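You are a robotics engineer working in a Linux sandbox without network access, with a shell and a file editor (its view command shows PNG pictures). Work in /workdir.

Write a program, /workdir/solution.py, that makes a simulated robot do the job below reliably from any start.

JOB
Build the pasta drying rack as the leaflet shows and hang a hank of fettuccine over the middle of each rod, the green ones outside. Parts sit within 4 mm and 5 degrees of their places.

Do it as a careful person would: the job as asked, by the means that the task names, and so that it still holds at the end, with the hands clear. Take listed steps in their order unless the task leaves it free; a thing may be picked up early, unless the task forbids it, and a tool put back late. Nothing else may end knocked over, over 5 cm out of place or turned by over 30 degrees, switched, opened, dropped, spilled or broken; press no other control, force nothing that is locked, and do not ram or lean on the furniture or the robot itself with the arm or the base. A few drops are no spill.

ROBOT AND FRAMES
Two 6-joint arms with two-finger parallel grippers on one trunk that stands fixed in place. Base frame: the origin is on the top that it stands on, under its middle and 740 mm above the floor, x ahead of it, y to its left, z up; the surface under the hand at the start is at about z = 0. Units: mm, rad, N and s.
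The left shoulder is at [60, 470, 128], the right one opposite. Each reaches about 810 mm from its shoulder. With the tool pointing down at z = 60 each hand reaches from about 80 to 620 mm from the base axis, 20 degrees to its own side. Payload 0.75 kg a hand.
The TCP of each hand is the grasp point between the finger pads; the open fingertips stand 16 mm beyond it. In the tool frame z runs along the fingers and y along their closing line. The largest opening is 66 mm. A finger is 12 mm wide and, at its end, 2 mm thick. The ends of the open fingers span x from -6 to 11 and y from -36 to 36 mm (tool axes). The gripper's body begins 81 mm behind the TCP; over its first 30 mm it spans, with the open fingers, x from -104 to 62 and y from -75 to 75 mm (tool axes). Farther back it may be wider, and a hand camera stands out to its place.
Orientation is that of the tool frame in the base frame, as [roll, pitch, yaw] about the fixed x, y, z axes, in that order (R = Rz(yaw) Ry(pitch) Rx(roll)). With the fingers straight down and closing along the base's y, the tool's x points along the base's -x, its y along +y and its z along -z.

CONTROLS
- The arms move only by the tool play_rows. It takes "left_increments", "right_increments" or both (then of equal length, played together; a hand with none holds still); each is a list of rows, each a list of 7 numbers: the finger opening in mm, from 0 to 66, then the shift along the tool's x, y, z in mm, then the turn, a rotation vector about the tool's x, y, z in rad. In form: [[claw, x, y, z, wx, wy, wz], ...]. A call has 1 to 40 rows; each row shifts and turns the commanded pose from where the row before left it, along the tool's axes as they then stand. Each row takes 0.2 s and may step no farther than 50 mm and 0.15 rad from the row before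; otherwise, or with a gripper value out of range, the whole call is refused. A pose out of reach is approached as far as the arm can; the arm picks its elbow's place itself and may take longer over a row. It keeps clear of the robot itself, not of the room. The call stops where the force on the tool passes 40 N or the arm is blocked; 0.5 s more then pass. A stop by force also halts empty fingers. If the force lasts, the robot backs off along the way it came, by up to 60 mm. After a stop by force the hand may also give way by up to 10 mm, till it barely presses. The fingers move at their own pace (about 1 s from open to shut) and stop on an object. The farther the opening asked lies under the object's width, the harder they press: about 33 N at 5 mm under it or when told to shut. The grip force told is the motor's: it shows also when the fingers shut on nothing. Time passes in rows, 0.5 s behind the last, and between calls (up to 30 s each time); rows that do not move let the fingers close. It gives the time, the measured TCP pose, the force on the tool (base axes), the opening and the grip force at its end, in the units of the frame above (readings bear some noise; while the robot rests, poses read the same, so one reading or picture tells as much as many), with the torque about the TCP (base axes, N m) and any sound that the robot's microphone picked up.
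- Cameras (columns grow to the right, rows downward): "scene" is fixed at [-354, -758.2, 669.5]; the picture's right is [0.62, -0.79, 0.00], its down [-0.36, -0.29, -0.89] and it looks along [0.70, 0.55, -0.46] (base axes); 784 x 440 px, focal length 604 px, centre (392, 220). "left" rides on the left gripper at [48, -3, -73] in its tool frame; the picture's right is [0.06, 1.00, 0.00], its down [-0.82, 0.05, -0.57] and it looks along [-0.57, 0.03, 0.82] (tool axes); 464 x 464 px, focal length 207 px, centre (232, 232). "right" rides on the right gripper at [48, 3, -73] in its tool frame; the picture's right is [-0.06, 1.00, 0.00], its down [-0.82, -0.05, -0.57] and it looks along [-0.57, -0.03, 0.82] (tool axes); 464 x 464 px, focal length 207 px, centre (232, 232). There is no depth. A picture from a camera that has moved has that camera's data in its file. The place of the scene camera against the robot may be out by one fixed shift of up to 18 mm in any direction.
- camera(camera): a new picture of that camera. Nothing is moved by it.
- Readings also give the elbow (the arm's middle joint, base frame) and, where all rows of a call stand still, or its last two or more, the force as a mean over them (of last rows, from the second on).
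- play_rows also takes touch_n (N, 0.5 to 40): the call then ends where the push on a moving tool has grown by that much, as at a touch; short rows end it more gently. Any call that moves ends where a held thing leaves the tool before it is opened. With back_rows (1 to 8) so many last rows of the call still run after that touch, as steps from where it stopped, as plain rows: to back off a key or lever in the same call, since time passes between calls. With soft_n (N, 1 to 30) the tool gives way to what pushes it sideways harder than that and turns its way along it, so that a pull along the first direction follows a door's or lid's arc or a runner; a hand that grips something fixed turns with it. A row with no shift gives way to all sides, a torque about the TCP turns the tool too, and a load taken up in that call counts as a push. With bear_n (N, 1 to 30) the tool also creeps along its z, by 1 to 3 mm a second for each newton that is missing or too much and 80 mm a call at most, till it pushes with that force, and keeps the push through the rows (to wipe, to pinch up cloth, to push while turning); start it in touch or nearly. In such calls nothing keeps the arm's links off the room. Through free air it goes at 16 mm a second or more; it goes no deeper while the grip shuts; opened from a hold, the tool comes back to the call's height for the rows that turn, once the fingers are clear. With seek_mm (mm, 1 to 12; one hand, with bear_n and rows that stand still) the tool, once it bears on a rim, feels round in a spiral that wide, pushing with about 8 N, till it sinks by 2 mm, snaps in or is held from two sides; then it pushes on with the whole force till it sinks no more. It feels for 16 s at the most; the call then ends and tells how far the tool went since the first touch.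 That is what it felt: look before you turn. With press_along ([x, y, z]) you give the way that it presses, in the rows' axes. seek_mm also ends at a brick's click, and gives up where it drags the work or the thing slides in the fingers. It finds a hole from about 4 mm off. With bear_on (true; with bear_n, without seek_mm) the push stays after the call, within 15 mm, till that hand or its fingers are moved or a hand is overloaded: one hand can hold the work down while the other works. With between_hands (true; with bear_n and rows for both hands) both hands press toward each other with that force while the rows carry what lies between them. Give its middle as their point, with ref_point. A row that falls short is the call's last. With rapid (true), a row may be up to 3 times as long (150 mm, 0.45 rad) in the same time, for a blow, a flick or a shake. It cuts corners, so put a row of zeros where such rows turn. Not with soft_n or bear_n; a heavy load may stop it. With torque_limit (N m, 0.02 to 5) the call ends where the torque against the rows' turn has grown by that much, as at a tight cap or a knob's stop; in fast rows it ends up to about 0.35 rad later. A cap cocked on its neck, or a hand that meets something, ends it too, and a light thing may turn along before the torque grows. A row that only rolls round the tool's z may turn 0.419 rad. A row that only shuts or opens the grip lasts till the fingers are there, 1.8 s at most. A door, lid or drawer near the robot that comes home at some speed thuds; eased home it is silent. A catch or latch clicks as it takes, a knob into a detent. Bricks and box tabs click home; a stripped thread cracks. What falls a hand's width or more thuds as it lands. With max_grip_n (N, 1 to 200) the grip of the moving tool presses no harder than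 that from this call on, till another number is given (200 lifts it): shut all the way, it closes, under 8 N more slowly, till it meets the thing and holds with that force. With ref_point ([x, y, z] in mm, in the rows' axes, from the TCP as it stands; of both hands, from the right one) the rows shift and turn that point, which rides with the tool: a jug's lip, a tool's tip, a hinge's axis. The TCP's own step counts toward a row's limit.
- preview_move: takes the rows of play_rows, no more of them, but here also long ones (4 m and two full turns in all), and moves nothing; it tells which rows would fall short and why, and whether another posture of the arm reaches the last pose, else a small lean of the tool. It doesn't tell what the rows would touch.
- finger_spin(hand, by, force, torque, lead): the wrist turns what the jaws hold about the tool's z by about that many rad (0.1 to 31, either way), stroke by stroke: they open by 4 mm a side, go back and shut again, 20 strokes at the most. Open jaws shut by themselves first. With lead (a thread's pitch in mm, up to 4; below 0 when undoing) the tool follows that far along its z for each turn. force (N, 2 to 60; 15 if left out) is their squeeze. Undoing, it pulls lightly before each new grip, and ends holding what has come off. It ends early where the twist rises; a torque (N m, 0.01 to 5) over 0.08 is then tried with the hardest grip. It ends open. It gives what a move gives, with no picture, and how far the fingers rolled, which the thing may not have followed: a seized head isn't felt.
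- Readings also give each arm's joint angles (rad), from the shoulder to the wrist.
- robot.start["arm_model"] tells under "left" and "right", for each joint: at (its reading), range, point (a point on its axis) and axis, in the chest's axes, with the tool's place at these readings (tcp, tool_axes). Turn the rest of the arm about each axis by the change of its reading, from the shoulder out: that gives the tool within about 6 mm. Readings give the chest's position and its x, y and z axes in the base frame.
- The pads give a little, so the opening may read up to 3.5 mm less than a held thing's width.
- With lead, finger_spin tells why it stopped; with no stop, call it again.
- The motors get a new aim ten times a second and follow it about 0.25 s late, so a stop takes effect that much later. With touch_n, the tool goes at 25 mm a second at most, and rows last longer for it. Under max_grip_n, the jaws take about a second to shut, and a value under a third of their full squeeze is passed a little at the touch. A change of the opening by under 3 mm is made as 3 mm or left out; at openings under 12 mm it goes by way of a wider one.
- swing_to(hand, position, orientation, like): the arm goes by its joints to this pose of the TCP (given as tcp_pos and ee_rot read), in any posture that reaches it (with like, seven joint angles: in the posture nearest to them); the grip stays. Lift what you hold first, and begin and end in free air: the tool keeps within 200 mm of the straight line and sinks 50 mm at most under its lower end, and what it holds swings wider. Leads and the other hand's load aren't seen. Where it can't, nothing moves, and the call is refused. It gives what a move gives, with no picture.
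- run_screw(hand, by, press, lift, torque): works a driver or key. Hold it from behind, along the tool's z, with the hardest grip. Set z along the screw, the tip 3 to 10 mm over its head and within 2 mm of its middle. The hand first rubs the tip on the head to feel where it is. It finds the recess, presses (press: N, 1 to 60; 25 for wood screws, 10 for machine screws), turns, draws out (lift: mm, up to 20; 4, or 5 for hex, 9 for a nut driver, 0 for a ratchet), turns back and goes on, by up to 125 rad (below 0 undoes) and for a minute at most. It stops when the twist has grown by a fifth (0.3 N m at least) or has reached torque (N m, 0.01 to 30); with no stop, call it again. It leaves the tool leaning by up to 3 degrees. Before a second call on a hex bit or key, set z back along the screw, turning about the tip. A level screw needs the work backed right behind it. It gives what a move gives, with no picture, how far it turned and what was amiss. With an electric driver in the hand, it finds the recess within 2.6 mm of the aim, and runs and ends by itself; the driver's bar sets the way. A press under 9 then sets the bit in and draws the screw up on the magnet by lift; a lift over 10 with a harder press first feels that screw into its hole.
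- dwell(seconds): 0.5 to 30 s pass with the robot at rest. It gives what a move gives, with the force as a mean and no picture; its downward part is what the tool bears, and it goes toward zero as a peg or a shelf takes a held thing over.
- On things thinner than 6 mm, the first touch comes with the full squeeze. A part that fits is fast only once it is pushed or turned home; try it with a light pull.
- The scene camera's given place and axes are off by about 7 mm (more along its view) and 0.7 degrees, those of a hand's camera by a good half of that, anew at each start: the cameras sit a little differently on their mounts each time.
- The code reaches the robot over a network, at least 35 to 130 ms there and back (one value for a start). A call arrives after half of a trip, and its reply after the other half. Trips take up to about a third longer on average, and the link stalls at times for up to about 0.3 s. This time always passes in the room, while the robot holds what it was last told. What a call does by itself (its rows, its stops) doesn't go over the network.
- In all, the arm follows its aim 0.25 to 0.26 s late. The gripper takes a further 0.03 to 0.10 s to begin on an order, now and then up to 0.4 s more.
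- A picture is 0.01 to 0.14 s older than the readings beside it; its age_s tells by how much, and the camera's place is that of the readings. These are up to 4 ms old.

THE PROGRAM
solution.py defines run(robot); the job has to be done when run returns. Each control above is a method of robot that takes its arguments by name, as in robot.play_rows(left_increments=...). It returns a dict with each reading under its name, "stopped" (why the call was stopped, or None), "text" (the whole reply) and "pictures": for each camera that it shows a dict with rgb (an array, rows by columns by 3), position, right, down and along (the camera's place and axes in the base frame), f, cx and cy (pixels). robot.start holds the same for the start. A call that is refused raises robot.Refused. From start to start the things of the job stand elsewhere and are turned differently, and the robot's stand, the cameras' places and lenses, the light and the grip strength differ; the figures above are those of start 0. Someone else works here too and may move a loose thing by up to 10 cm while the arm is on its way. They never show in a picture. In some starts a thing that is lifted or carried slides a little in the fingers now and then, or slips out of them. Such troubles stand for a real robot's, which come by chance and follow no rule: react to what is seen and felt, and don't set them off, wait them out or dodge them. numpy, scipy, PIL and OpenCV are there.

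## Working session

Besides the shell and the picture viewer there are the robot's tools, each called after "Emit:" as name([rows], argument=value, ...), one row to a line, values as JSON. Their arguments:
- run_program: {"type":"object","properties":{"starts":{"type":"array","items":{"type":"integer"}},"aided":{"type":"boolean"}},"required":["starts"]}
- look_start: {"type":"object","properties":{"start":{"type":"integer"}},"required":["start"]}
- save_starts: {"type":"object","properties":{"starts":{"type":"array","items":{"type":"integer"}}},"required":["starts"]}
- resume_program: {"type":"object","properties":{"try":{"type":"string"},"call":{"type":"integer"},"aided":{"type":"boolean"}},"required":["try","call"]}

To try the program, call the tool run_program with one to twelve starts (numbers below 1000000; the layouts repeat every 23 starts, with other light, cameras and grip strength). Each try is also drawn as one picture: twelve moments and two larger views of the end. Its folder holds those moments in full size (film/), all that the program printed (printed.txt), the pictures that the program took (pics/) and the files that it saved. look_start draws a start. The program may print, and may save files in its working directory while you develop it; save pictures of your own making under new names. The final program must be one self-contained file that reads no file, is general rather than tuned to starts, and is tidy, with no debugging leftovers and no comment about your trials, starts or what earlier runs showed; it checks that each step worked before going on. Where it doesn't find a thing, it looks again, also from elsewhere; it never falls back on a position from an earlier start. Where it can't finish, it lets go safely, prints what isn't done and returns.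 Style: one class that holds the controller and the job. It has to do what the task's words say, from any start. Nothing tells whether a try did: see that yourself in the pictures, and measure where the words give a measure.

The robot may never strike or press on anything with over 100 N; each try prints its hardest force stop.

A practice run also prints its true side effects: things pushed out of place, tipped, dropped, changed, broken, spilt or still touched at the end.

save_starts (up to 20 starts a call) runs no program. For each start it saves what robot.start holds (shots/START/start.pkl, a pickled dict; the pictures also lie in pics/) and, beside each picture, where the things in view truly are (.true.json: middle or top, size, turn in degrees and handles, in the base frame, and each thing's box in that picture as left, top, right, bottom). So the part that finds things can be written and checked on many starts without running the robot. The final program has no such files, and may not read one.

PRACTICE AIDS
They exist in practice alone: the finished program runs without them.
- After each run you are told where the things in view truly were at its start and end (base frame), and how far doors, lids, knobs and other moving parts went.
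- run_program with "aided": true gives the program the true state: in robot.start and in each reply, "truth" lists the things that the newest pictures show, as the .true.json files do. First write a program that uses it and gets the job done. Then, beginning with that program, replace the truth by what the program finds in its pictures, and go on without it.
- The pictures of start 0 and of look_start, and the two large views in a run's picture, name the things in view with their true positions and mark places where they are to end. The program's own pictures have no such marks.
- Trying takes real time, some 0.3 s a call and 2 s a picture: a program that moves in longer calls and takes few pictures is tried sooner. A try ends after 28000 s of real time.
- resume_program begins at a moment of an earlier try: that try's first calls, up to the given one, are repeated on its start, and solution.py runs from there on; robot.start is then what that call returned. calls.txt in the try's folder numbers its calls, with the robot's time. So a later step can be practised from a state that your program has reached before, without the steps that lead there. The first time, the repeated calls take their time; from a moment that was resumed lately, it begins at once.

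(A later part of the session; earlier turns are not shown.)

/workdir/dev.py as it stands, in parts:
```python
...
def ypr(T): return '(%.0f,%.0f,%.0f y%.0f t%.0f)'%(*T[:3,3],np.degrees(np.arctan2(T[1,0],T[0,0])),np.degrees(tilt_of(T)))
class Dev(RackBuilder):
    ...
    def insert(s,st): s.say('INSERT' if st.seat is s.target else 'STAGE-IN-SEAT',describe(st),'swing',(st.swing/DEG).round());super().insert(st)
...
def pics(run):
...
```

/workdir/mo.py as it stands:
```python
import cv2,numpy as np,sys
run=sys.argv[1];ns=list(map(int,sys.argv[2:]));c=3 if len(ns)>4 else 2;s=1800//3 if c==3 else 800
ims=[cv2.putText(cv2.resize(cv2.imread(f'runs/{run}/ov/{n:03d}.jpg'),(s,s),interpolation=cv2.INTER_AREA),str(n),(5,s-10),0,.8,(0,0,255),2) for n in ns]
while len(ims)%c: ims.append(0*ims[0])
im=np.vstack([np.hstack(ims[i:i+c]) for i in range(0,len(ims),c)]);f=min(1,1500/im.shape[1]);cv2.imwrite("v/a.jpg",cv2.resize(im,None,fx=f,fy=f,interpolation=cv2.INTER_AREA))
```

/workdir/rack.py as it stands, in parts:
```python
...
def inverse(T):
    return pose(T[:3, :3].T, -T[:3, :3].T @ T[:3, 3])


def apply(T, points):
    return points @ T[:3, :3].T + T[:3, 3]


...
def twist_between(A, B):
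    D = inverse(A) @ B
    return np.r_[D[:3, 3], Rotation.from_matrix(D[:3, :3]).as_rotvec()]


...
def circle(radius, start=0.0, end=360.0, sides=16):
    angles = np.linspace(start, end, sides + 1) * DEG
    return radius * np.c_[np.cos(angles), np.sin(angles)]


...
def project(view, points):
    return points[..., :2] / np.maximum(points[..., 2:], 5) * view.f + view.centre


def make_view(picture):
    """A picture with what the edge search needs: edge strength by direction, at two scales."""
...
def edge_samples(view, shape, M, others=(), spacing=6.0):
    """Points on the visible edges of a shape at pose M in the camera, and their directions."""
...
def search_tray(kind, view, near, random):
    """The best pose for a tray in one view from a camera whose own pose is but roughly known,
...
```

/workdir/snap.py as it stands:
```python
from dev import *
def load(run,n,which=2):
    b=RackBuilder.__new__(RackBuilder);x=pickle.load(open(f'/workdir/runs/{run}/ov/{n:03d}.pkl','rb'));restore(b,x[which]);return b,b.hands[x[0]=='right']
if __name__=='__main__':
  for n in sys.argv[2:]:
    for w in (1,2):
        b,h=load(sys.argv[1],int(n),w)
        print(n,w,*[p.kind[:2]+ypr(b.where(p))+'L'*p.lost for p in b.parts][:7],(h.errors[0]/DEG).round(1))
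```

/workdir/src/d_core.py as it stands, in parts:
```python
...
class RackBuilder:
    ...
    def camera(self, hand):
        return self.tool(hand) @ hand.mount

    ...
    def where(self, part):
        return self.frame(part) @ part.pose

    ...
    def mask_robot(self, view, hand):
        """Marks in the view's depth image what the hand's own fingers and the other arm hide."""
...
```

Emit:
run_program(starts=[121,122,123,124,125,126], aided=true)

```text
start 121: the program ran to its end; ended at 478 s after 204 calls; force stops 0; side effects: none; picture: runs/031_start121/film.png
truly, at the start (base frame, mm): drying rack base middle [247.0, -60.0, 12.0], turned -169.0 degrees; rack post middle [417.0, 265.0, 101.0], turned -90.0 degrees; notched arm middle [325.0, -247.0, 17.0], turned -92.0 degrees; rack post middle [417.0, 170.0, 101.0], turned -90.0 degrees; notched arm middle [322.0, -327.0, 17.0], turned 80.0 degrees; drying rod middle [230.0, 245.0, 22.0], turned -90.0 degrees; spinach fettuccine hank middle [229.0, -391.0, 59.0], turned -92.0 degrees; drying rod middle [273.0, 245.0, 22.0], turned -90.0 degrees; egg fettuccine hank middle [289.0, -394.0, 59.0], turned -92.0 degrees; drying rod middle [316.0, 245.0, 22.0], turned -90.0 degrees; egg fettuccine hank middle [490.0, -405.0, 35.0], turned -92.0 degrees; drying rod middle [359.0, 245.0, 22.0], turned -90.0 degrees; spinach fettuccine hank middle [349.0, -396.0, 59.0], turned -92.0 degrees; pasta tray middle [321.0, -335.0, 12.0], turned -92.0 degrees; leaflet middle [615.0, -326.0, 133.0], turned -91.0 degrees; rod tray middle [325.0, 245.0, 11.0], turned -90.0 degrees
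truly, at the end (base frame, mm): drying rack base middle [247.0, -60.0, 12.0], turned -169.0 degrees; rack post middle [417.0, 265.0, 101.0], turned -90.0 degrees; notched arm middle [325.0, -246.0, 17.0], turned -93.0 degrees; rack post middle [417.0, 170.0, 101.0], turned -90.0 degrees; notched arm middle [322.0, -327.0, 17.0], turned 80.0 degrees; drying rod middle [229.0, 246.0, 22.0], turned -90.0 degrees; spinach fettuccine hank middle [229.0, -391.0, 59.0], turned -92.0 degrees; drying rod middle [273.0, 245.0, 22.0], turned -90.0 degrees; egg fettuccine hank middle [315.0, -306.0, 41.0], turned -5.0 degrees; drying rod middle [309.0, 244.0, 25.0], turned -86.0 degrees; egg fettuccine hank middle [490.0, -405.0, 35.0], turned -92.0 degrees; drying rod middle [359.0, 245.0, 22.0], turned -90.0 degrees; spinach fettuccine hank middle [347.0, -396.0, 59.0], turned -92.0 degrees; pasta tray middle [321.0, -335.0, 12.0], turned -92.0 degrees; leaflet middle [615.0, -326.0, 133.0], turned -91.0 degrees; rod tray middle [325.0, 245.0, 11.0], turned -90.0 degrees
46 find rod
58 rod OK (312,242,25 y-87 t3) [309. 245.  25.]
59 rod OK (312,242,25 y-87 t3) [309. 245.  25.]
73 find post
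87 post OK (418,167,102 y-90 t0) [417. 170. 101.]
88 post OK (418,167,102 y-90 t0) [417. 170. 101.]
101 find rod
108 Trouble: a rod is not to be seen
109 rod MISS (231,245,69 y-91 t1) [229. 246.  22.]
109 find rod
115 Trouble: a rod is not to be seen
116 rod MISS (231,245,69 y-91 t1) [229. 246.  22.]
116 find rod
139 find bar
151 bar OK (322,-250,17 y-93 t0) [ 325. -246.   17.]
152 bar OK (322,-250,17 y-93 t0) [ 325. -246.   17.]
165 find yellow hank
177 yellow hank OK (313,-310,44 y-6 t127) [ 315. -306.   41.]
178 yellow hank OK (313,-310,44 y-6 t127) [ 315. -306.   41.]
191 find green hank
203 green hank OK (343,-400,59 y-95 t0) [ 347. -396.   59.]
204 green hank OK (343,-400,59 y-95 t0) [ 347. -396.   59.]

start 122: the program ran to its end; ended at 488 s after 233 calls; force stops 0; side effects: none; picture: runs/031_start122/film.png
truly, at the start (base frame, mm): drying rack base middle [325.0, -141.0, 12.0], turned 13.0 degrees; rack post middle [417.0, 165.0, 101.0], turned -90.0 degrees; notched arm middle [343.0, -318.0, 17.0], turned -101.0 degrees; rack post middle [417.0, 70.0, 101.0], turned -90.0 degrees; notched arm middle [331.0, -377.0, 17.0], turned -101.0 degrees; drying rod middle [230.0, 145.0, 22.0], turned -90.0 degrees; spinach fettuccine hank middle [227.0, -447.0, 59.0], turned -101.0 degrees; drying rod middle [273.0, 145.0, 22.0], turned -90.0 degrees; egg fettuccine hank middle [285.0, -458.0, 59.0], turned -101.0 degrees; drying rod middle [316.0, 145.0, 22.0], turned -90.0 degrees; egg fettuccine hank middle [403.0, -480.0, 59.0], turned -101.0 degrees; drying rod middle [359.0, 145.0, 22.0], turned -90.0 degrees; spinach fettuccine hank middle [344.0, -469.0, 59.0], turned -101.0 degrees; pasta tray middle [326.0, -404.0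, 12.0], turned -101.0 degrees; leaflet middle [615.0, -471.0, 133.0], turned -92.0 degrees; rod tray middle [325.0, 145.0, 11.0], turned -90.0 degrees
truly, at the end (base frame, mm): drying rack base middle [325.0, -141.0, 12.0], turned 13.0 degrees; rack post middle [418.0, 165.0, 101.0], turned -90.0 degrees; notched arm middle [312.0, -266.0, 21.0], turned -101.0 degrees; rack post middle [341.0, 197.0, 28.0], turned -90.0 degrees; notched arm middle [331.0, -377.0, 17.0], turned -101.0 degrees; drying rod middle [230.0, 145.0, 22.0], turned -90.0 degrees; spinach fettuccine hank middle [227.0, -447.0, 59.0], turned -101.0 degrees; drying rod middle [273.0, 146.0, 22.0], turned -90.0 degrees; egg fettuccine hank middle [285.0, -458.0, 59.0], turned -101.0 degrees; drying rod middle [315.0, 148.0, 22.0], turned -90.0 degrees; egg fettuccine hank middle [267.0, -157.0, 79.0], turned -101.0 degrees; drying rod middle [360.0, 146.0, 22.0], turned -90.0 degrees; spinach fettuccine hank middle [339.0, -127.0, 79.0], turned -101.0 degrees; pasta tray middle [326.0, -404.0, 12.0], turned -101.0 degrees; leaflet middle [615.0, -471.0, 133.0], turned -92.0 degrees; rod tray middle [325.0, 145.0, 11.0], turned -90.0 degrees
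52 find bar
64 bar OK (307,-268,22 y-101 t62) [ 312. -266.   21.]
65 bar OK (307,-268,22 y-101 t62) [ 312. -266.   21.]
80 find rod
92 rod OK (269,146,21 y-90 t0) [273. 146.  22.]
93 rod OK (269,146,21 y-90 t0) [273. 146.  22.]
107 find post
115 Trouble: a post is not to be seen
116 post MISS (334,59,179 y-90 t0) [336. 187.  27.]
116 find post
122 Trouble: a post is not to be seen
123 post MISS (334,59,179 y-90 t0) [336. 187.  27.]
123 find post
129 Trouble: a post is not to be seen
143 find green hank
155 green hank OK (334,-129,80 y-102 t1) [ 339. -127.   79.]
156 green hank OK (334,-129,80 y-102 t1) [ 339. -127.   79.]
165 Trouble: the fingers have missed the rod
182 find post
195 post MISS (337,196,28 y-95 t81) [418. 165. 101.]
196 post MISS (337,196,28 y-95 t81) [418. 165. 101.]
196 find post
220 find yellow hank
232 yellow hank OK (263,-158,79 y-102 t1) [ 267. -157.   79.]
233 yellow hank OK (263,-158,79 y-102 t1) [ 267. -157.   79.]

start 123: the program ran to its end; ended at 458 s after 226 calls; force stops 0; side effects: none; picture: runs/031_start123/film.png
truly, at the start (base frame, mm): drying rack base middle [301.0, -181.0, 12.0], turned 169.0 degrees; rack post middle [417.0, 165.0, 101.0], turned -90.0 degrees; notched arm middle [325.0, -347.0, 17.0], turned -90.0 degrees; rack post middle [417.0, 70.0, 101.0], turned -90.0 degrees; notched arm middle [325.0, -407.0, 17.0], turned -90.0 degrees; drying rod middle [230.0, 145.0, 22.0], turned -90.0 degrees; spinach fettuccine hank middle [235.0, -495.0, 59.0], turned -90.0 degrees; drying rod middle [273.0, 145.0, 22.0], turned -90.0 degrees; egg fettuccine hank middle [295.0, -495.0, 59.0], turned -90.0 degrees; drying rod middle [316.0, 145.0, 22.0], turned -90.0 degrees; egg fettuccine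 hank middle [415.0, -495.0, 59.0], turned -90.0 degrees; drying rod middle [359.0, 145.0, 22.0], turned -90.0 degrees; spinach fettuccine hank middle [355.0, -495.0, 59.0], turned -90.0 degrees; pasta tray middle [325.0, -435.0, 12.0], turned -90.0 degrees; rod tray middle [325.0, 145.0, 11.0], turned -90.0 degrees; leaflet middle [610.0, -480.0, 133.0], turned -90.0 degrees
truly, at the end (base frame, mm): drying rack base middle [301.0, -181.0, 12.0], turned 169.0 degrees; rack post middle [417.0, 175.0, 101.0], turned -90.0 degrees; notched arm middle [322.0, -347.0, 17.0], turned -90.0 degrees; rack post middle [385.0, -32.0, 97.0], turned -89.0 degrees; notched arm middle [325.0, -407.0, 17.0], turned -90.0 degrees; drying rod middle [230.0, 145.0, 22.0], turned -90.0 degrees; spinach fettuccine hank middle [235.0, -495.0, 59.0], turned -90.0 degrees; drying rod middle [273.0, 146.0, 22.0], turned -90.0 degrees; egg fettuccine hank middle [295.0, -495.0, 59.0], turned -90.0 degrees; drying rod middle [325.0, -183.0, 30.0], turned -91.0 degrees; egg fettuccine hank middle [484.0, -179.0, 12.0], turned 3.0 degrees; drying rod middle [359.0, 145.0, 22.0], turned -90.0 degrees; spinach fettuccine hank middle [355.0, -497.0, 59.0], turned -88.0 degrees; rod tray middle [325.0, 145.0, 11.0], turned -90.0 degrees; pasta tray middle [325.0, -435.0, 12.0], turned -90.0 degrees; leaflet middle [610.0, -480.0, 133.0], turned -90.0 degrees
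51 find rod
63 rod OK (269,142,22 y-90 t1) [273. 146.  22.]
64 rod OK (269,142,22 y-90 t1) [273. 146.  22.]
77 find bar
89 bar OK (316,-351,17 y-91 t0) [ 322. -347.   17.]
90 bar OK (316,-351,17 y-91 t0) [ 322. -347.   17.]
104 find yellow hank
116 yellow hank OK (479,-182,16 y-176 t94) [ 484. -179.   12.]
117 yellow hank OK (479,-182,16 y-176 t94) [ 484. -179.   12.]
131 find post
144 post OK (381,-35,96 y-91 t0) [385. -32.  97.]
145 post OK (381,-35,96 y-91 t0) [385. -32.  97.]
159 find rod
171 rod OK (320,-184,31 y-91 t2) [ 325. -183.   30.]
172 rod OK (320,-184,31 y-91 t2) [ 325. -183.   30.]
185 find green hank
197 green hank OK (346,-501,60 y-88 t1) [ 355. -497.   59.]
198 green hank OK (346,-501,60 y-88 t1) [ 355. -497.   59.]
211 find post
225 post OK (414,171,102 y-90 t6) [417. 175. 101.]
226 post OK (414,171,102 y-90 t6) [417. 175. 101.]

start 124: the program ran to its end; ended at 407 s after 199 calls; force stops 0; side effects: none; picture: runs/031_start124/film.png
truly, at the start (base frame, mm): drying rack base middle [371.0, -29.0, 12.0], turned 156.0 degrees; rack post middle [417.0, 265.0, 101.0], turned -90.0 degrees; notched arm middle [325.0, -247.0, 17.0], turned -90.0 degrees; rack post middle [417.0, 170.0, 101.0], turned -90.0 degrees; notched arm middle [369.0, -186.0, 13.0], turned 95.0 degrees; drying rod middle [230.0, 245.0, 22.0], turned -90.0 degrees; spinach fettuccine hank middle [235.0, -395.0, 59.0], turned -90.0 degrees; drying rod middle [273.0, 245.0, 22.0], turned -90.0 degrees; egg fettuccine hank middle [295.0, -395.0, 59.0], turned -90.0 degrees; drying rod middle [316.0, 245.0, 22.0], turned -90.0 degrees; egg fettuccine hank middle [415.0, -395.0, 59.0], turned -90.0 degrees; drying rod middle [359.0, 245.0, 22.0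], turned -90.0 degrees; spinach fettuccine hank middle [355.0, -395.0, 59.0], turned -90.0 degrees; pasta tray middle [325.0, -335.0, 12.0], turned -90.0 degrees; rod tray middle [325.0, 245.0, 11.0], turned -90.0 degrees; leaflet middle [610.0, -380.0, 133.0], turned -90.0 degrees
truly, at the end (base frame, mm): drying rack base middle [371.0, -29.0, 12.0], turned 156.0 degrees; rack post middle [393.0, 1.0, 121.0], turned -90.0 degrees; notched arm middle [325.0, -247.0, 17.0], turned -90.0 degrees; rack post middle [417.0, 170.0, 101.0], turned -90.0 degrees; notched arm middle [369.0, -186.0, 13.0], turned 95.0 degrees; drying rod middle [229.0, 247.0, 22.0], turned -90.0 degrees; spinach fettuccine hank middle [235.0, -395.0, 59.0], turned -90.0 degrees; drying rod middle [273.0, 245.0, 22.0], turned -90.0 degrees; egg fettuccine hank middle [295.0, -395.0, 59.0], turned -90.0 degrees; drying rod middle [316.0, 245.0, 22.0], turned -90.0 degrees; egg fettuccine hank middle [416.0, -395.0, 59.0], turned -90.0 degrees; drying rod middle [363.0, 102.0, 26.0], turned -86.0 degrees; spinach fettuccine hank middle [323.0, -298.0, 59.0], turned -90.0 degrees; rod tray middle [325.0, 245.0, 11.0], turned -90.0 degrees; pasta tray middle [325.0, -335.0, 12.0], turned -90.0 degrees; leaflet middle [610.0, -380.0, 133.0], turned -90.0 degrees
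48 find yellow hank
60 yellow hank OK (421,-393,60 y-91 t1) [ 416. -395.   59.]
61 yellow hank OK (421,-393,60 y-91 t1) [ 416. -395.   59.]
76 find green hank
88 green hank OK (327,-297,61 y-89 t0) [ 323. -298.   59.]
89 green hank OK (327,-297,61 y-89 t0) [ 323. -298.   59.]
104 find post
116 post OK (395,2,122 y-90 t0) [393.   1. 121.]
117 post OK (395,2,122 y-90 t0) [393.   1. 121.]
131 find rod
143 rod OK (364,103,26 y-86 t4) [363. 102.  26.]
144 rod OK (364,103,26 y-86 t4) [363. 102.  26.]
158 find post
171 post OK (417,171,101 y-91 t0) [417. 170. 101.]
172 post OK (417,171,101 y-91 t0) [417. 170. 101.]
186 find rod
198 rod OK (229,247,23 y-90 t4) [229. 247.  22.]
199 rod OK (229,247,23 y-90 t4) [229. 247.  22.]

start 125: the program ran to its end; ended at 476 s after 232 calls; force stops 0; side effects: none; picture: runs/031_start125/film.png
truly, at the start (base frame, mm): drying rack base middle [298.0, -57.0, 12.0], turned -1.0 degrees; rack post middle [417.0, 265.0, 101.0], turned -90.0 degrees; notched arm middle [324.0, -251.0, 17.0], turned -92.0 degrees; rack post middle [417.0, 170.0, 101.0], turned -90.0 degrees; notched arm middle [322.0, -311.0, 17.0], turned -92.0 degrees; drying rod middle [230.0, 245.0, 22.0], turned -90.0 degrees; spinach fettuccine hank middle [229.0, -396.0, 59.0], turned -92.0 degrees; drying rod middle [273.0, 245.0, 22.0], turned -90.0 degrees; egg fettuccine hank middle [289.0, -398.0, 59.0], turned -92.0 degrees; drying rod middle [316.0, 245.0, 22.0], turned -90.0 degrees; egg fettuccine hank middle [409.0, -402.0, 59.0], turned -92.0 degrees; drying rod middle [359.0, 245.0, 22.0], turned -90.0 degrees; spinach fettuccine hank middle [349.0, -400.0, 59.0], turned -92.0 degrees; rod tray middle [325.0, 245.0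, 11.0], turned -90.0 degrees; pasta tray middle [321.0, -339.0, 12.0], turned -92.0 degrees; leaflet middle [610.0, -380.0, 133.0], turned -90.0 degrees
truly, at the end (base frame, mm): drying rack base middle [298.0, -57.0, 12.0], turned -1.0 degrees; rack post middle [347.0, 37.0, 97.0], turned -91.0 degrees; notched arm middle [242.0, -31.0, 37.0], turned -92.0 degrees; rack post middle [416.0, 170.0, 101.0], turned -91.0 degrees; notched arm middle [322.0, -311.0, 17.0], turned -92.0 degrees; drying rod middle [230.0, 245.0, 22.0], turned -90.0 degrees; spinach fettuccine hank middle [277.0, -186.0, 21.0], turned -3.0 degrees; drying rod middle [272.0, 245.0, 22.0], turned -90.0 degrees; egg fettuccine hank middle [289.0, -398.0, 59.0], turned -92.0 degrees; drying rod middle [255.0, 19.0, 45.0], turned -88.0 degrees; egg fettuccine hank middle [409.0, -400.0, 59.0], turned -93.0 degrees; drying rod middle [318.0, 189.0, 20.0], turned -94.0 degrees; spinach fettuccine hank middle [349.0, -400.0, 59.0], turned -92.0 degrees; pasta tray middle [321.0, -339.0, 12.0], turned -92.0 degrees; leaflet middle [610.0, -380.0, 133.0], turned -90.0 degrees; rod tray middle [325.0, 245.0, 11.0], turned -90.0 degrees
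49 find green hank
61 green hank OK (270,-189,40 y-28 t73) [ 270. -189.   40.]
62 green hank OK (270,-189,40 y-28 t73) [ 270. -189.   40.]
76 find bar
88 bar OK (241,-33,37 y-92 t0) [242. -31.  37.]
89 bar OK (241,-33,37 y-92 t0) [242. -31.  37.]
103 find post
116 post OK (415,169,102 y-93 t0) [417. 170. 101.]
117 post OK (415,169,102 y-93 t0) [417. 170. 101.]
131 find rod
138 Trouble: a rod is not to be seen
139 rod MISS (256,12,106 y-90 t2) [255.  19.  45.]
139 find rod
145 Trouble: a rod is not to be seen
146 rod MISS (256,12,106 y-90 t2) [255.  19.  45.]
146 find rod
152 Trouble: a rod is not to be seen
  !! 162 play_rows None ['heard: thud']
166 find post
178 post OK (344,36,97 y-91 t0) [347.  37.  97.]
179 post OK (344,36,97 y-91 t0) [347.  37.  97.]
193 find rod
205 rod OK (316,188,22 y-94 t4) [318. 189.  20.]
206 rod OK (316,188,22 y-94 t4) [318. 189.  20.]
219 find yellow hank
231 yellow hank OK (406,-401,60 y-94 t2) [ 409. -400.   59.]
232 yellow hank OK (406,-401,60 y-94 t2) [ 409. -400.   59.]

start 126: the program ran to its end; ended at 26 s after 11 calls; force stops 0; side effects: none; picture: runs/031_start126/film.png
truly, at the start (base frame, mm): drying rack base middle [276.0, -26.0, 12.0], turned -26.0 degrees; rack post middle [417.0, 265.0, 101.0], turned -90.0 degrees; notched arm middle [331.0, -220.0, 17.0], turned -92.0 degrees; rack post middle [417.0, 170.0, 101.0], turned -90.0 degrees; notched arm middle [329.0, -280.0, 17.0], turned -92.0 degrees; drying rod middle [230.0, 245.0, 22.0], turned -90.0 degrees; spinach fettuccine hank middle [236.0, -365.0, 59.0], turned -92.0 degrees; drying rod middle [273.0, 245.0, 22.0], turned -90.0 degrees; egg fettuccine hank middle [292.0, -328.0, 59.0], turned -169.0 degrees; drying rod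 middle [316.0, 245.0, 22.0], turned -90.0 degrees; egg fettuccine hank middle [416.0, -371.0, 59.0], turned -92.0 degrees; drying rod middle [359.0, 245.0, 22.0], turned -90.0 degrees; spinach fettuccine hank middle [356.0, -369.0, 59.0], turned -92.0 degrees; rod tray middle [325.0, 245.0, 11.0], turned -90.0 degrees; pasta tray middle [328.0, -308.0, 12.0], turned -92.0 degrees; leaflet middle [610.0, -383.0, 133.0], turned -90.0 degrees
truly, at the end (base frame, mm): drying rack base middle [276.0, -26.0, 12.0], turned -26.0 degrees; rack post middle [417.0, 265.0, 101.0], turned -90.0 degrees; notched arm middle [331.0, -220.0, 17.0], turned -92.0 degrees; rack post middle [417.0, 170.0, 101.0], turned -90.0 degrees; notched arm middle [329.0, -280.0, 17.0], turned -92.0 degrees; drying rod middle [230.0, 245.0, 22.0], turned -90.0 degrees; spinach fettuccine hank middle [236.0, -365.0, 59.0], turned -92.0 degrees; drying rod middle [273.0, 245.0, 22.0], turned -90.0 degrees; egg fettuccine hank middle [292.0, -328.0, 59.0], turned -169.0 degrees; drying rod middle [316.0, 245.0, 22.0], turned -90.0 degrees; egg fettuccine hank middle [416.0, -371.0, 59.0], turned -92.0 degrees; drying rod middle [359.0, 245.0, 22.0], turned -90.0 degrees; spinach fettuccine hank middle [356.0, -369.0, 59.0], turned -92.0 degrees; rod tray middle [325.0, 245.0, 11.0], turned -90.0 degrees; pasta tray middle [328.0, -308.0, 12.0], turned -92.0 degrees; leaflet middle [610.0, -383.0, 133.0], turned -90.0 degrees
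Traceback (most recent call last):
  File "/workdir/dev.py", line 112, in guarded
    try: job(b)
         ~~~^^^
  File "solution.py", line 3, in <lambda>
    def run(robot): guarded(Dropper(robot),lambda b:b.run())
                                                    ~~~~~^^
  File "/workdir/dev.py", line 174, in run
    s.survey(2)
    ~~~~~~~~^^^
  File "/workdir/dev.py", line 88, in survey
    super().survey(*a)
    ~~~~~~~~~~~~~~^^^^
  File "/workdir/rack.py", line 1533, in survey
    tray, views = self.survey_tray(hand, missing)
                  ~~~~~~~~~~~~~~~~^^^^^^^^^^^^^^^
  File "/workdir/rack.py", line 1507, in survey_tray
    raise Trouble(f"the pictures of the {tray.kind} do not agree")
rack.Trouble: the pictures of the rod tray do not agree
```

```bash
cd /workdir && cat runs/031_start126/log.txt | cut -c1-160; cat runs/031_start126/log2.txt; grep -h "recognise post 0" runs/031*/log.txt runs/030*/log.txt | awk '{print $6}' | tr '\n' ' '; python3 mo.py 031_start126 5 7 9 11
```

```text
1   look l 
2   look r 
5   look l 
7   look l ro83/60 ro44/65 ro62/67 ro41/64 po30/55 po33/50 ro54/65
9   look l ro84/69 ro91/69 ro27/59 ro75/32 ro89/64 po86/59 po24/48
11   look l ro72/86 ro68/32 ro66/68 po67/49 ro63/29 ro68/50 po21/78
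11   recognise rod 0 False 0.72/0.55 (257,226,21 y-103 t2)
11   recognise rod 0 False 0.69/0.69 (330,211,26 y-102 t2)
11   recognise rod 0 True 1.05/0.71 (330,211,27 y-102 t5)
11   recognise rod 0 True 1.03/0.71 (372,202,29 y-102 t4)
11   recognise post 0 False 0.65/0.50 (433,210,106 y-99 t176)
11   recognise post 0 False 0.52/0.39 (416,104,95 y-99 t175)
11 DONE t 25.4 cpu 9
  tray rod tray 1.10 0.85 (360,252,0 y-91 t7)
  tray pasta tray 0.97 0.50 (362,263,-8 y179 t4)
0.95/0.78 1.01/0.84 1.11/0.90 1.05/0.90 1.12/0.90 1.12/0.88 1.09/0.89 1.06/0.88 1.05/0.87 1.04/0.86 0.65/0.50 0.52/0.39 1.20/0.92 1.17/0.91 1.11/0.86 1.16/0.89 1.15/0.92 1.12/0.90 1.16/0.90 1.09/0.87 1.06/0.89 1.04/0.87 1.07/0.83 1.05/0.79 
```

View /workdir/v/a.jpg

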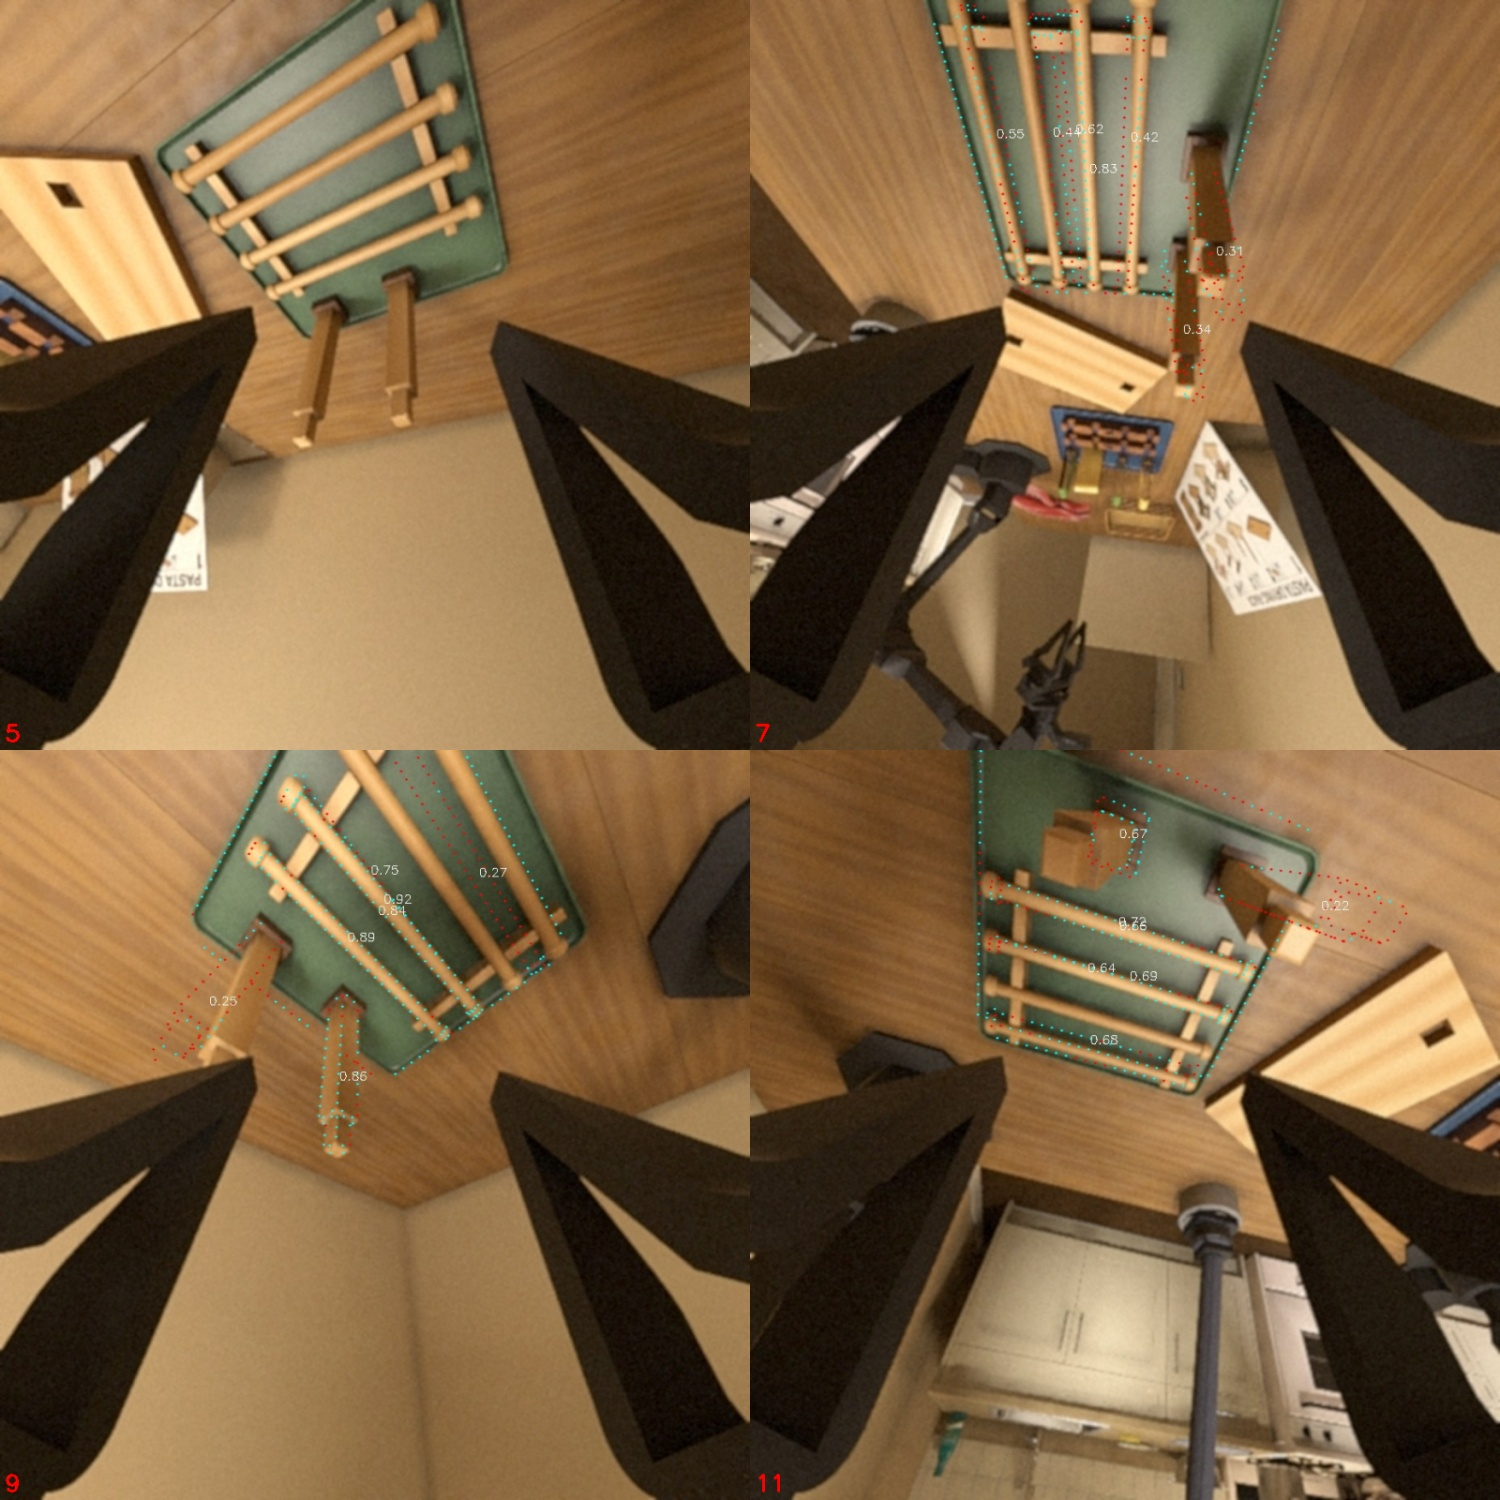

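```bash
cd /workdir && cat runs/0{29,30,31}*/log2.txt | sort -k2,2 | awk '{k=$2; if($4>0.97) print $2,$4,$5,$6,$7,$8}' | sort -k1,1 -k3,3n | awk '$3>0.6' | column -c 200 | head -20; python3 - <<'E'
from snap import *
for n in (5,7,9,11):
  for w in (1,2):
    b,h=load('031_start126',n,w)
    print(n,w,*[p.kind[:2]+ypr(b.where(p)) for p in b.parts][:2],(h.errors[0]/DEG).round(1),(h.errors[1]*1000).round(0),(twist_between(h.given_mount,h.mount)*[1,1,1,57,57,57]).round(1),h.reading)
E
python3 - <<'E'
import sys;sys.path.insert(0,'/workdir')
from vw import *
P,log,_=pics('031_start126');b,h=load('031_start126',7,1);ims=[]
for n in (5,7):
    v=make_view(P[n]);v.eye=b.eyes[-1] if n==5 else Record(pose=b.camera(h));v.depth[:]=1e9;im=cv2.resize(P[n]['rgb'],None,fx=1.6,fy=1.6)
    for p in b.parts:
        M=inverse(v.eye.pose)@b.where(p);q,_,_=edge_samples(v,p.shape,M,(),4)
        for u in (project(v,apply(M,q))+.5)*1.6: cv2.circle(im,(int(u[0]),int(u[1])),1,(0,255,255),-1)
    ims.append(im)
cv2.imwrite('/workdir/v/a.jpg',np.hstack(ims)[:520,:,::-1])
E
```

```text
5 1 [0. 0. 0. 0. 0. 0.] [0. 0. 0. 8. 8. 0.] [ 0.  -0.   6.   0.2  0.1 -0.1] [-0.66 -0.5   1.86  0.04  1.52 -0.14]
5 2 [0. 0. 0. 0. 0. 0.] [0. 0. 0. 8. 8. 0.] [ 0.  -0.   6.1  0.2  0.1 -0.1] [-0.66 -0.5   1.86  0.04  1.52 -0.14]
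7 1 ro(401,238,11 y-90 t0) ro(306,238,22 y-90 t0) [ 0.7  0.1  0.5  1.5 -5.6 -0.5] [0. 0. 2. 8. 7. 0.] [ 0.  -0.1  6.1  0.2  0.1 -0.1] [-0.31  0.01  1.35 -0.28  1.78  1.24]
7 2 ro(368,209,11 y-101 t0) ro(275,226,22 y-101 t0) [ 1.  -0.9  0.4 -2.9 -4.6 10.5] [ 0. -3.  2.  7.  9.  0.] [-0.1 -0.1  6.1  0.2  0.1 -0.2] [-0.31  0.01  1.35 -0.28  1.78  1.24]
9 1 ro(368,209,11 y-101 t0) ro(275,226,22 y-101 t0) [ 1.  -0.9  0.4 -2.9 -4.6 10.5] [ 0. -3.  2.  7.  9.  0.] [-0.1 -0.1  6.1  0.2  0.1 -0.2] [-1.04  0.12  1.25  0.32  1.85 -1.67]
9 2 ro(359,209,11 y-102 t0) ro(266,229,22 y-102 t0) [-0.1 -0.7 -0.1 -2.5 -3.5 10.5] [ 0. -3.  1.  8. 13.  0.] [ 0.  -0.   6.1  0.2  0.1 -0.2] [-1.04  0.12  1.25  0.32  1.85 -1.67]
11 1 ro(359,209,11 y-102 t0) ro(266,229,22 y-102 t0) [-0.1 -0.7 -0.1 -2.5 -3.5 10.5] [ 0. -3.  1.  8. 13.  0.] [ 0.  -0.   6.1  0.2  0.1 -0.2] [-0.65  0.34  0.91 -0.01  2.05  2.28]
11 2 ro(354,204,11 y-102 t0) ro(260,225,22 y-103 t0) [-1.1 -0.6 -0.1 -2.5 -3.6  9.8] [ 0. -3.  1.  8. 13.  0.] [ 0.   0.   6.1  0.2  0.1 -0.2] [-0.65  0.34  0.91 -0.01  2.05  2.28]bash: column: command not found
```

View /workdir/v/a.jpg

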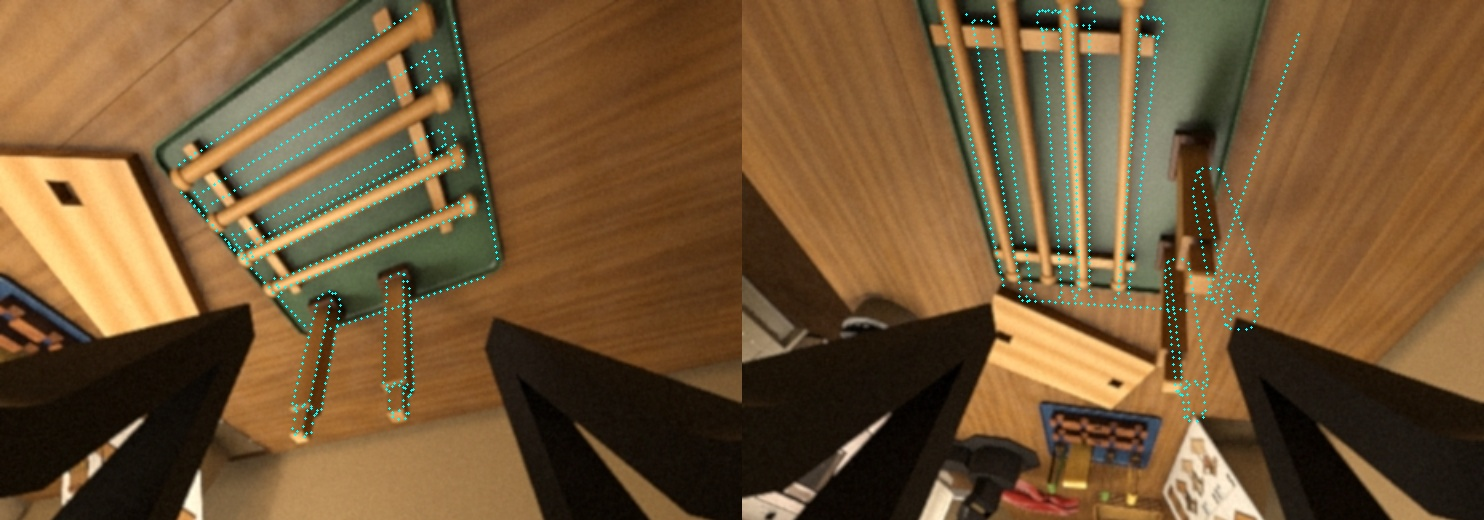

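```bash
cd /workdir && cat > tb.py <<'E'
"benchmark of the first sighting of a tray"
from vw import *
import glob
def cases():
    f='tb.pkl'
    if os.path.exists(f): return pickle.load(open(f,'rb'))
    out=[]
    for d in sorted(glob.glob('runs/02[679]*')+glob.glob('runs/03[01]*')):
        run=d[5:];L=[l.split() for l in open(d+'/log.txt')];P,_,_=pics(run)
        looks=[(int(w[0]),w[2]) for w in L if w[1]=='look' and int(w[0])<24]
        for n,hand in looks[2:]:
            b,h=load(run,n)
            if any(p.finder is h for p in b.parts): continue
            v=make_view(P[n]);v.eye=b.eyes[-1];b.mask_robot(v,h)
            out.append((run,n,'rod tray' if hand=='l' else 'pasta tray',P[n],v.eye.pose,v.depth.astype(np.float16),np.array([330,.6*h.shoulder[1],0])))
    pickle.dump(out,open(f,'wb'));return out
def view_of(c):
    v=make_view(c[3]);v.eye=Record(pose=c[4]);v.depth=c[5].astype(np.float32);v.rgb=c[3]['rgb'];return v
if __name__=='__main__':
    C=cases();print(len(C));k=int(sys.argv[1])
    for c in C[k::2]:
        v=view_of(c);t=time.time();F=[rack.search_tray.__globals__['_st'](c[2],v,c[6],np.random.default_rng(s)) for s in range(3)]
        print(c[0],c[1],c[2][0],*['%.2f/%.2f/%.2f'%(f.merit,f.quality,f.kit) for f in F],ypr(max(F,key=lambda f:f.merit+f.kit).pose),'%.1f'%((time.time()-t)/3),flush=True)
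E
python3 -c "import tb;tb.cases()"; export OMP_NUM_THREADS=1; (python3 tb.py 0 > o1.txt &  python3 tb.py 1 > o2.txt; wait); sort -k3,3 -k4,4 o1.txt o2.txt | cut -c1-100
```

```text
79
79
027_start41 12 p 1.04/0.68/0.59 1.04/0.67/0.69 1.04/0.68/0.58 (314,-386,19 y-91 t7) 1.3
030_start118 16 p 1.06/0.68/1.03 1.08/0.69/1.11 1.07/0.69/1.11 (321,-363,-3 y-89 t4) 1.7
026_start39 14 p 1.10/0.70/0.66 1.17/0.77/0.99 1.11/0.71/0.67 (325,-344,9 y-93 t1) 1.6
027_start44 14 p 1.13/0.73/0.98 1.12/0.72/0.98 1.13/0.73/0.71 (338,-323,19 y-94 t8) 1.7
026_start40 14 p 1.14/0.74/1.06 1.13/0.73/1.06 1.15/0.75/1.06 (289,-323,-2 y-89 t6) 1.6
027_start41 23 p 1.15/0.75/0.96 1.13/0.73/0.91 1.16/0.76/0.96 (309,-397,11 y-92 t3) 1.7
026_start31 14 p 1.15/0.75/1.00 1.16/0.76/1.00 1.14/0.74/1.00 (317,-418,8 y-91 t4) 1.7
026_start38 14 p 1.16/0.76/0.78 1.12/0.72/1.12 1.15/0.75/0.75 (343,-318,22 y-89 t7) 1.6
031_start123 16 p 1.16/0.76/0.79 1.18/0.78/0.79 1.19/0.79/0.79 (325,-415,-2 y-94 t8) 1.6
027_start43 14 p 1.16/0.76/1.00 1.16/0.76/1.00 1.17/0.77/1.00 (343,-415,11 y-93 t2) 1.7
030_start120 16 p 1.16/0.76/1.20 1.14/0.74/1.20 1.15/0.75/1.20 (325,-345,-0 y-88 t5) 1.6
027_start42 14 p 1.17/0.77/0.92 1.18/0.78/0.85 1.18/0.78/0.93 (315,-385,8 y-91 t2) 1.6
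029_start102 14 p 1.17/0.77/0.96 1.17/0.77/0.97 1.11/0.71/0.63 (327,-344,10 y-94 t1) 1.6
031_start122 18 p 1.17/0.77/1.21 1.18/0.78/1.21 1.19/0.79/1.21 (340,-402,15 y-104 t2) 1.8
031_start125 14 p 1.18/0.78/1.01 1.06/0.66/1.02 1.15/0.75/0.81 (327,-344,8 y-93 t1) 1.7
026_start37 14 p 1.18/0.78/1.02 1.23/0.83/1.04 1.23/0.83/1.04 (330,-332,7 y-89 t0) 1.6
030_start118 18 p 1.18/0.78/1.17 1.07/0.73/1.17 1.10/0.80/1.14 (332,-362,17 y-90 t5) 1.8
029_start112 14 p 1.19/0.79/0.58 1.19/0.79/0.58 1.19/0.79/0.59 (342,-416,8 y-95 t6) 1.5
030_start117 16 p 1.19/0.79/1.19 1.19/0.79/1.19 1.18/0.78/1.19 (322,-322,13 y-88 t2) 1.8
031_start125 16 p 1.19/0.80/1.11 1.19/0.80/1.11 1.20/0.80/1.11 (332,-342,11 y-93 t2) 1.8
031_start122 16 p 1.20/0.80/0.79 1.11/0.71/0.82 1.20/0.80/0.79 (325,-391,9 y-103 t2) 1.7
031_start124 14 p 1.20/0.80/0.81 1.21/0.81/0.83 1.20/0.80/0.81 (323,-341,9 y-87 t2) 1.6
027_start45 14 p 1.20/0.80/0.99 1.20/0.80/0.99 1.15/0.75/0.99 (335,-345,9 y-96 t1) 1.7
030_start115 16 p 1.20/0.80/1.08 1.20/0.80/1.09 1.20/0.80/0.98 (331,-372,5 y-92 t6) 1.7
027_start51 14 p 1.20/0.80/1.14 1.19/0.79/1.13 1.20/0.80/1.13 (355,-335,19 y-89 t5) 1.7
029_start104 14 p 1.20/0.80/1.15 1.20/0.80/1.15 1.21/0.81/1.13 (311,-319,5 y-93 t1) 1.7
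029_start112 16 p 1.21/0.81/1.05 1.19/0.79/1.03 1.21/0.81/1.03 (337,-409,9 y-93 t2) 1.6
026_start39 16 p 1.21/0.81/1.11 1.22/0.82/1.11 1.22/0.82/1.11 (329,-344,9 y-92 t1) 1.6
030_start117 14 p 1.21/0.81/1.15 1.19/0.79/1.15 1.21/0.81/1.15 (320,-335,6 y-88 t1) 1.8
030_start119 14 p 1.22/0.82/1.10 1.23/0.83/1.09 1.22/0.82/1.09 (332,-322,11 y-86 t2) 1.8
026_start58 14 p 1.22/0.82/1.11 1.22/0.82/1.11 1.22/0.82/1.12 (316,-311,6 y-93 t2) 1.7
027_start47 14 p 1.22/0.82/1.11 1.23/0.83/1.11 1.22/0.82/1.11 (350,-319,17 y-89 t3) 1.6
030_start116 16 p 1.23/0.83/1.15 1.24/0.84/1.15 1.23/0.83/1.15 (345,-325,12 y-89 t3) 1.8
031_start123 18 p 1.23/0.83/1.20 1.24/0.84/1.20 1.25/0.85/1.20 (339,-430,16 y-92 t2) 1.7
030_start115 18 p 1.23/0.83/1.21 1.24/0.84/1.21 1.25/0.85/1.21 (327,-372,12 y-93 t2) 1.8
031_start124 16 p 1.24/0.84/0.95 1.24/0.84/0.95 1.24/0.84/0.94 (328,-348,8 y-87 t3) 1.7
027_start61 14 p 1.25/0.85/1.15 1.25/0.85/1.15 1.25/0.85/1.15 (340,-318,16 y-89 t4) 1.6
026_start36 14 p 1.26/0.86/0.87 1.16/0.76/0.86 1.16/0.76/0.86 (328,-354,7 y-89 t2) 1.6
031_start121 14 p 1.26/0.86/0.92 1.26/0.86/0.94 1.26/0.86/0.87 (328,-324,15 y-94 t1) 1.7
029_start105 14 p 1.27/0.87/0.88 1.26/0.86/0.89 1.26/0.86/0.88 (327,-352,5 y-89 t3) 1.6
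030_start120 14 p 1.29/0.89/1.09 1.29/0.89/1.10 1.29/0.89/1.10 (349,-339,17 y-89 t5) 1.7
030_start119 5 r 1.10/0.71/0.82 1.21/0.83/1.20 1.16/0.76/0.78 (327,239,10 y-93 t2) 1.7
029_start112 5 r 1.10/0.78/0.94 0.00/0.78/0.74 1.10/0.80/0.91 (332,134,25 y-92 t7) 1.4
027_start43 5 r 1.10/0.82/1.10 1.14/0.81/1.03 0.00/0.75/0.76 (330,131,-0 y-91 t4) 1.5
030_start118 5 r 1.10/0.83/1.15 1.12/0.85/1.15 1.11/0.84/1.15 (327,196,-1 y-92 t3) 1.6
031_start126 5 r 1.11/0.71/0.76 1.23/0.84/1.11 1.05/0.65/0.75 (342,252,8 y-91 t1) 1.6
029_start102 5 r 1.13/0.84/1.01 1.26/0.86/1.11 1.26/0.86/1.12 (334,242,9 y-92 t2) 1.6
030_start120 5 r 1.14/0.80/0.90 1.23/0.83/1.09 1.22/0.82/1.08 (332,242,9 y-88 t3) 1.7
026_start31 5 r 1.14/0.82/1.03 1.14/0.82/1.04 1.13/0.83/1.07 (333,146,-5 y-91 t6) 1.4
030_start118 7 r 1.15/0.81/1.10 1.16/0.82/1.10 1.16/0.82/1.10 (324,197,6 y-92 t1) 1.8
031_start123 5 r 1.17/0.77/1.12 1.11/0.75/1.12 1.11/0.75/1.12 (330,143,8 y-90 t2) 1.6
027_start41 5 r 1.17/0.85/0.97 1.17/0.85/1.04 1.16/0.84/0.68 (331,182,4 y-90 t6) 1.5
027_start47 5 r 1.18/0.78/1.07 1.18/0.78/1.06 1.18/0.78/1.06 (323,222,12 y-90 t6) 1.6
030_start115 7 r 1.18/0.79/1.14 1.22/0.82/1.14 1.22/0.82/1.14 (346,178,9 y-88 t4) 1.7
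030_start116 5 r 1.19/0.80/1.02 1.11/0.73/1.02 1.14/0.74/1.02 (318,227,10 y-90 t5) 1.7
031_start121 5 r 1.19/0.82/1.14 1.21/0.83/1.13 1.08/0.68/0.75 (340,257,6 y-92 t2) 1.7
027_start42 5 r 1.19/0.86/1.00 1.20/0.86/0.98 1.18/0.85/0.66 (334,194,5 y-89 t5) 1.6
030_start116 7 r 1.20/0.80/0.98 1.20/0.80/0.98 1.20/0.80/0.99 (307,240,-1 y-90 t3) 1.7
031_start122 5 r 1.20/0.83/0.94 1.20/0.83/1.01 1.20/0.80/1.00 (319,125,13 y-94 t3) 1.6
027_start45 5 r 1.20/0.85/1.08 1.27/0.87/1.16 1.26/0.86/1.16 (346,271,-0 y-83 t2) 1.6
030_start115 5 r 1.21/0.81/1.17 1.21/0.81/1.18 1.22/0.82/1.18 (356,187,14 y-87 t6) 1.6
026_start40 5 r 1.21/0.84/1.08 1.20/0.82/1.16 1.24/0.84/1.15 (338,267,2 y-89 t3) 1.5
031_start123 7 r 1.22/0.82/1.14 1.26/0.86/1.14 1.26/0.86/1.14 (333,142,9 y-91 t1) 1.7
027_start41 11 r 1.22/0.82/1.17 1.12/0.75/0.80 1.15/0.79/0.75 (321,177,1 y-90 t5) 1.6
026_start39 5 r 1.22/0.85/1.12 1.21/0.84/1.12 1.21/0.84/1.12 (337,252,2 y-91 t1) 1.6
030_start117 5 r 1.23/0.83/1.21 1.23/0.84/1.21 1.24/0.84/1.21 (336,258,5 y-91 t2) 1.7
026_start37 5 r 1.23/0.84/1.16 1.23/0.83/1.15 1.23/0.83/1.15 (330,245,2 y-93 t3) 1.6
027_start61 5 r 1.25/0.85/1.11 1.26/0.86/1.11 1.25/0.85/1.12 (350,232,22 y-92 t2) 1.6
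031_start124 5 r 1.25/0.85/1.13 1.24/0.84/1.13 1.25/0.85/1.13 (336,249,7 y-88 t2) 1.6
026_start36 5 r 1.25/0.86/1.14 1.26/0.86/1.15 1.25/0.86/1.14 (342,257,8 y-84 t3) 1.6
031_start125 5 r 1.25/0.86/1.17 1.22/0.84/1.15 1.22/0.84/1.15 (338,242,7 y-92 t3) 1.6
027_start41 14 r 1.25/0.88/1.17 1.25/0.88/1.17 1.25/0.88/1.17 (331,179,13 y-91 t3) 1.6
027_start51 5 r 1.26/0.86/1.10 1.26/0.86/1.09 1.17/0.81/1.07 (327,241,8 y-88 t2) 1.7
027_start44 5 r 1.26/0.86/1.11 1.21/0.82/1.10 1.26/0.86/1.11 (331,250,7 y-89 t1) 1.6
029_start105 5 r 1.26/0.86/1.13 1.02/0.79/1.07 1.14/0.83/0.96 (344,255,9 y-84 t3) 1.6
029_start104 5 r 1.26/0.86/1.15 1.26/0.86/1.15 1.26/0.86/1.14 (341,255,6 y-84 t2) 1.7
026_start58 5 r 1.27/0.87/1.15 1.27/0.87/1.16 1.27/0.87/1.15 (341,255,5 y-84 t2) 1.6
026_start38 5 r 1.28/0.88/1.15 1.28/0.88/1.15 1.28/0.88/1.15 (348,228,17 y-92 t5) 1.6
031_start122 7 r 1.28/0.88/1.18 1.28/0.88/1.18 1.28/0.88/1.18 (318,132,7 y-94 t2) 1.7/workdir/tb.py:15: RuntimeWarning: overflow encountered in cast
  out.append((run,n,'rod tray' if hand=='l' else 'pasta tray',P[n],v.eye.pose,v.depth.astype(np.float16),np.array([330,.6*h.shoulder[1],0])))
```

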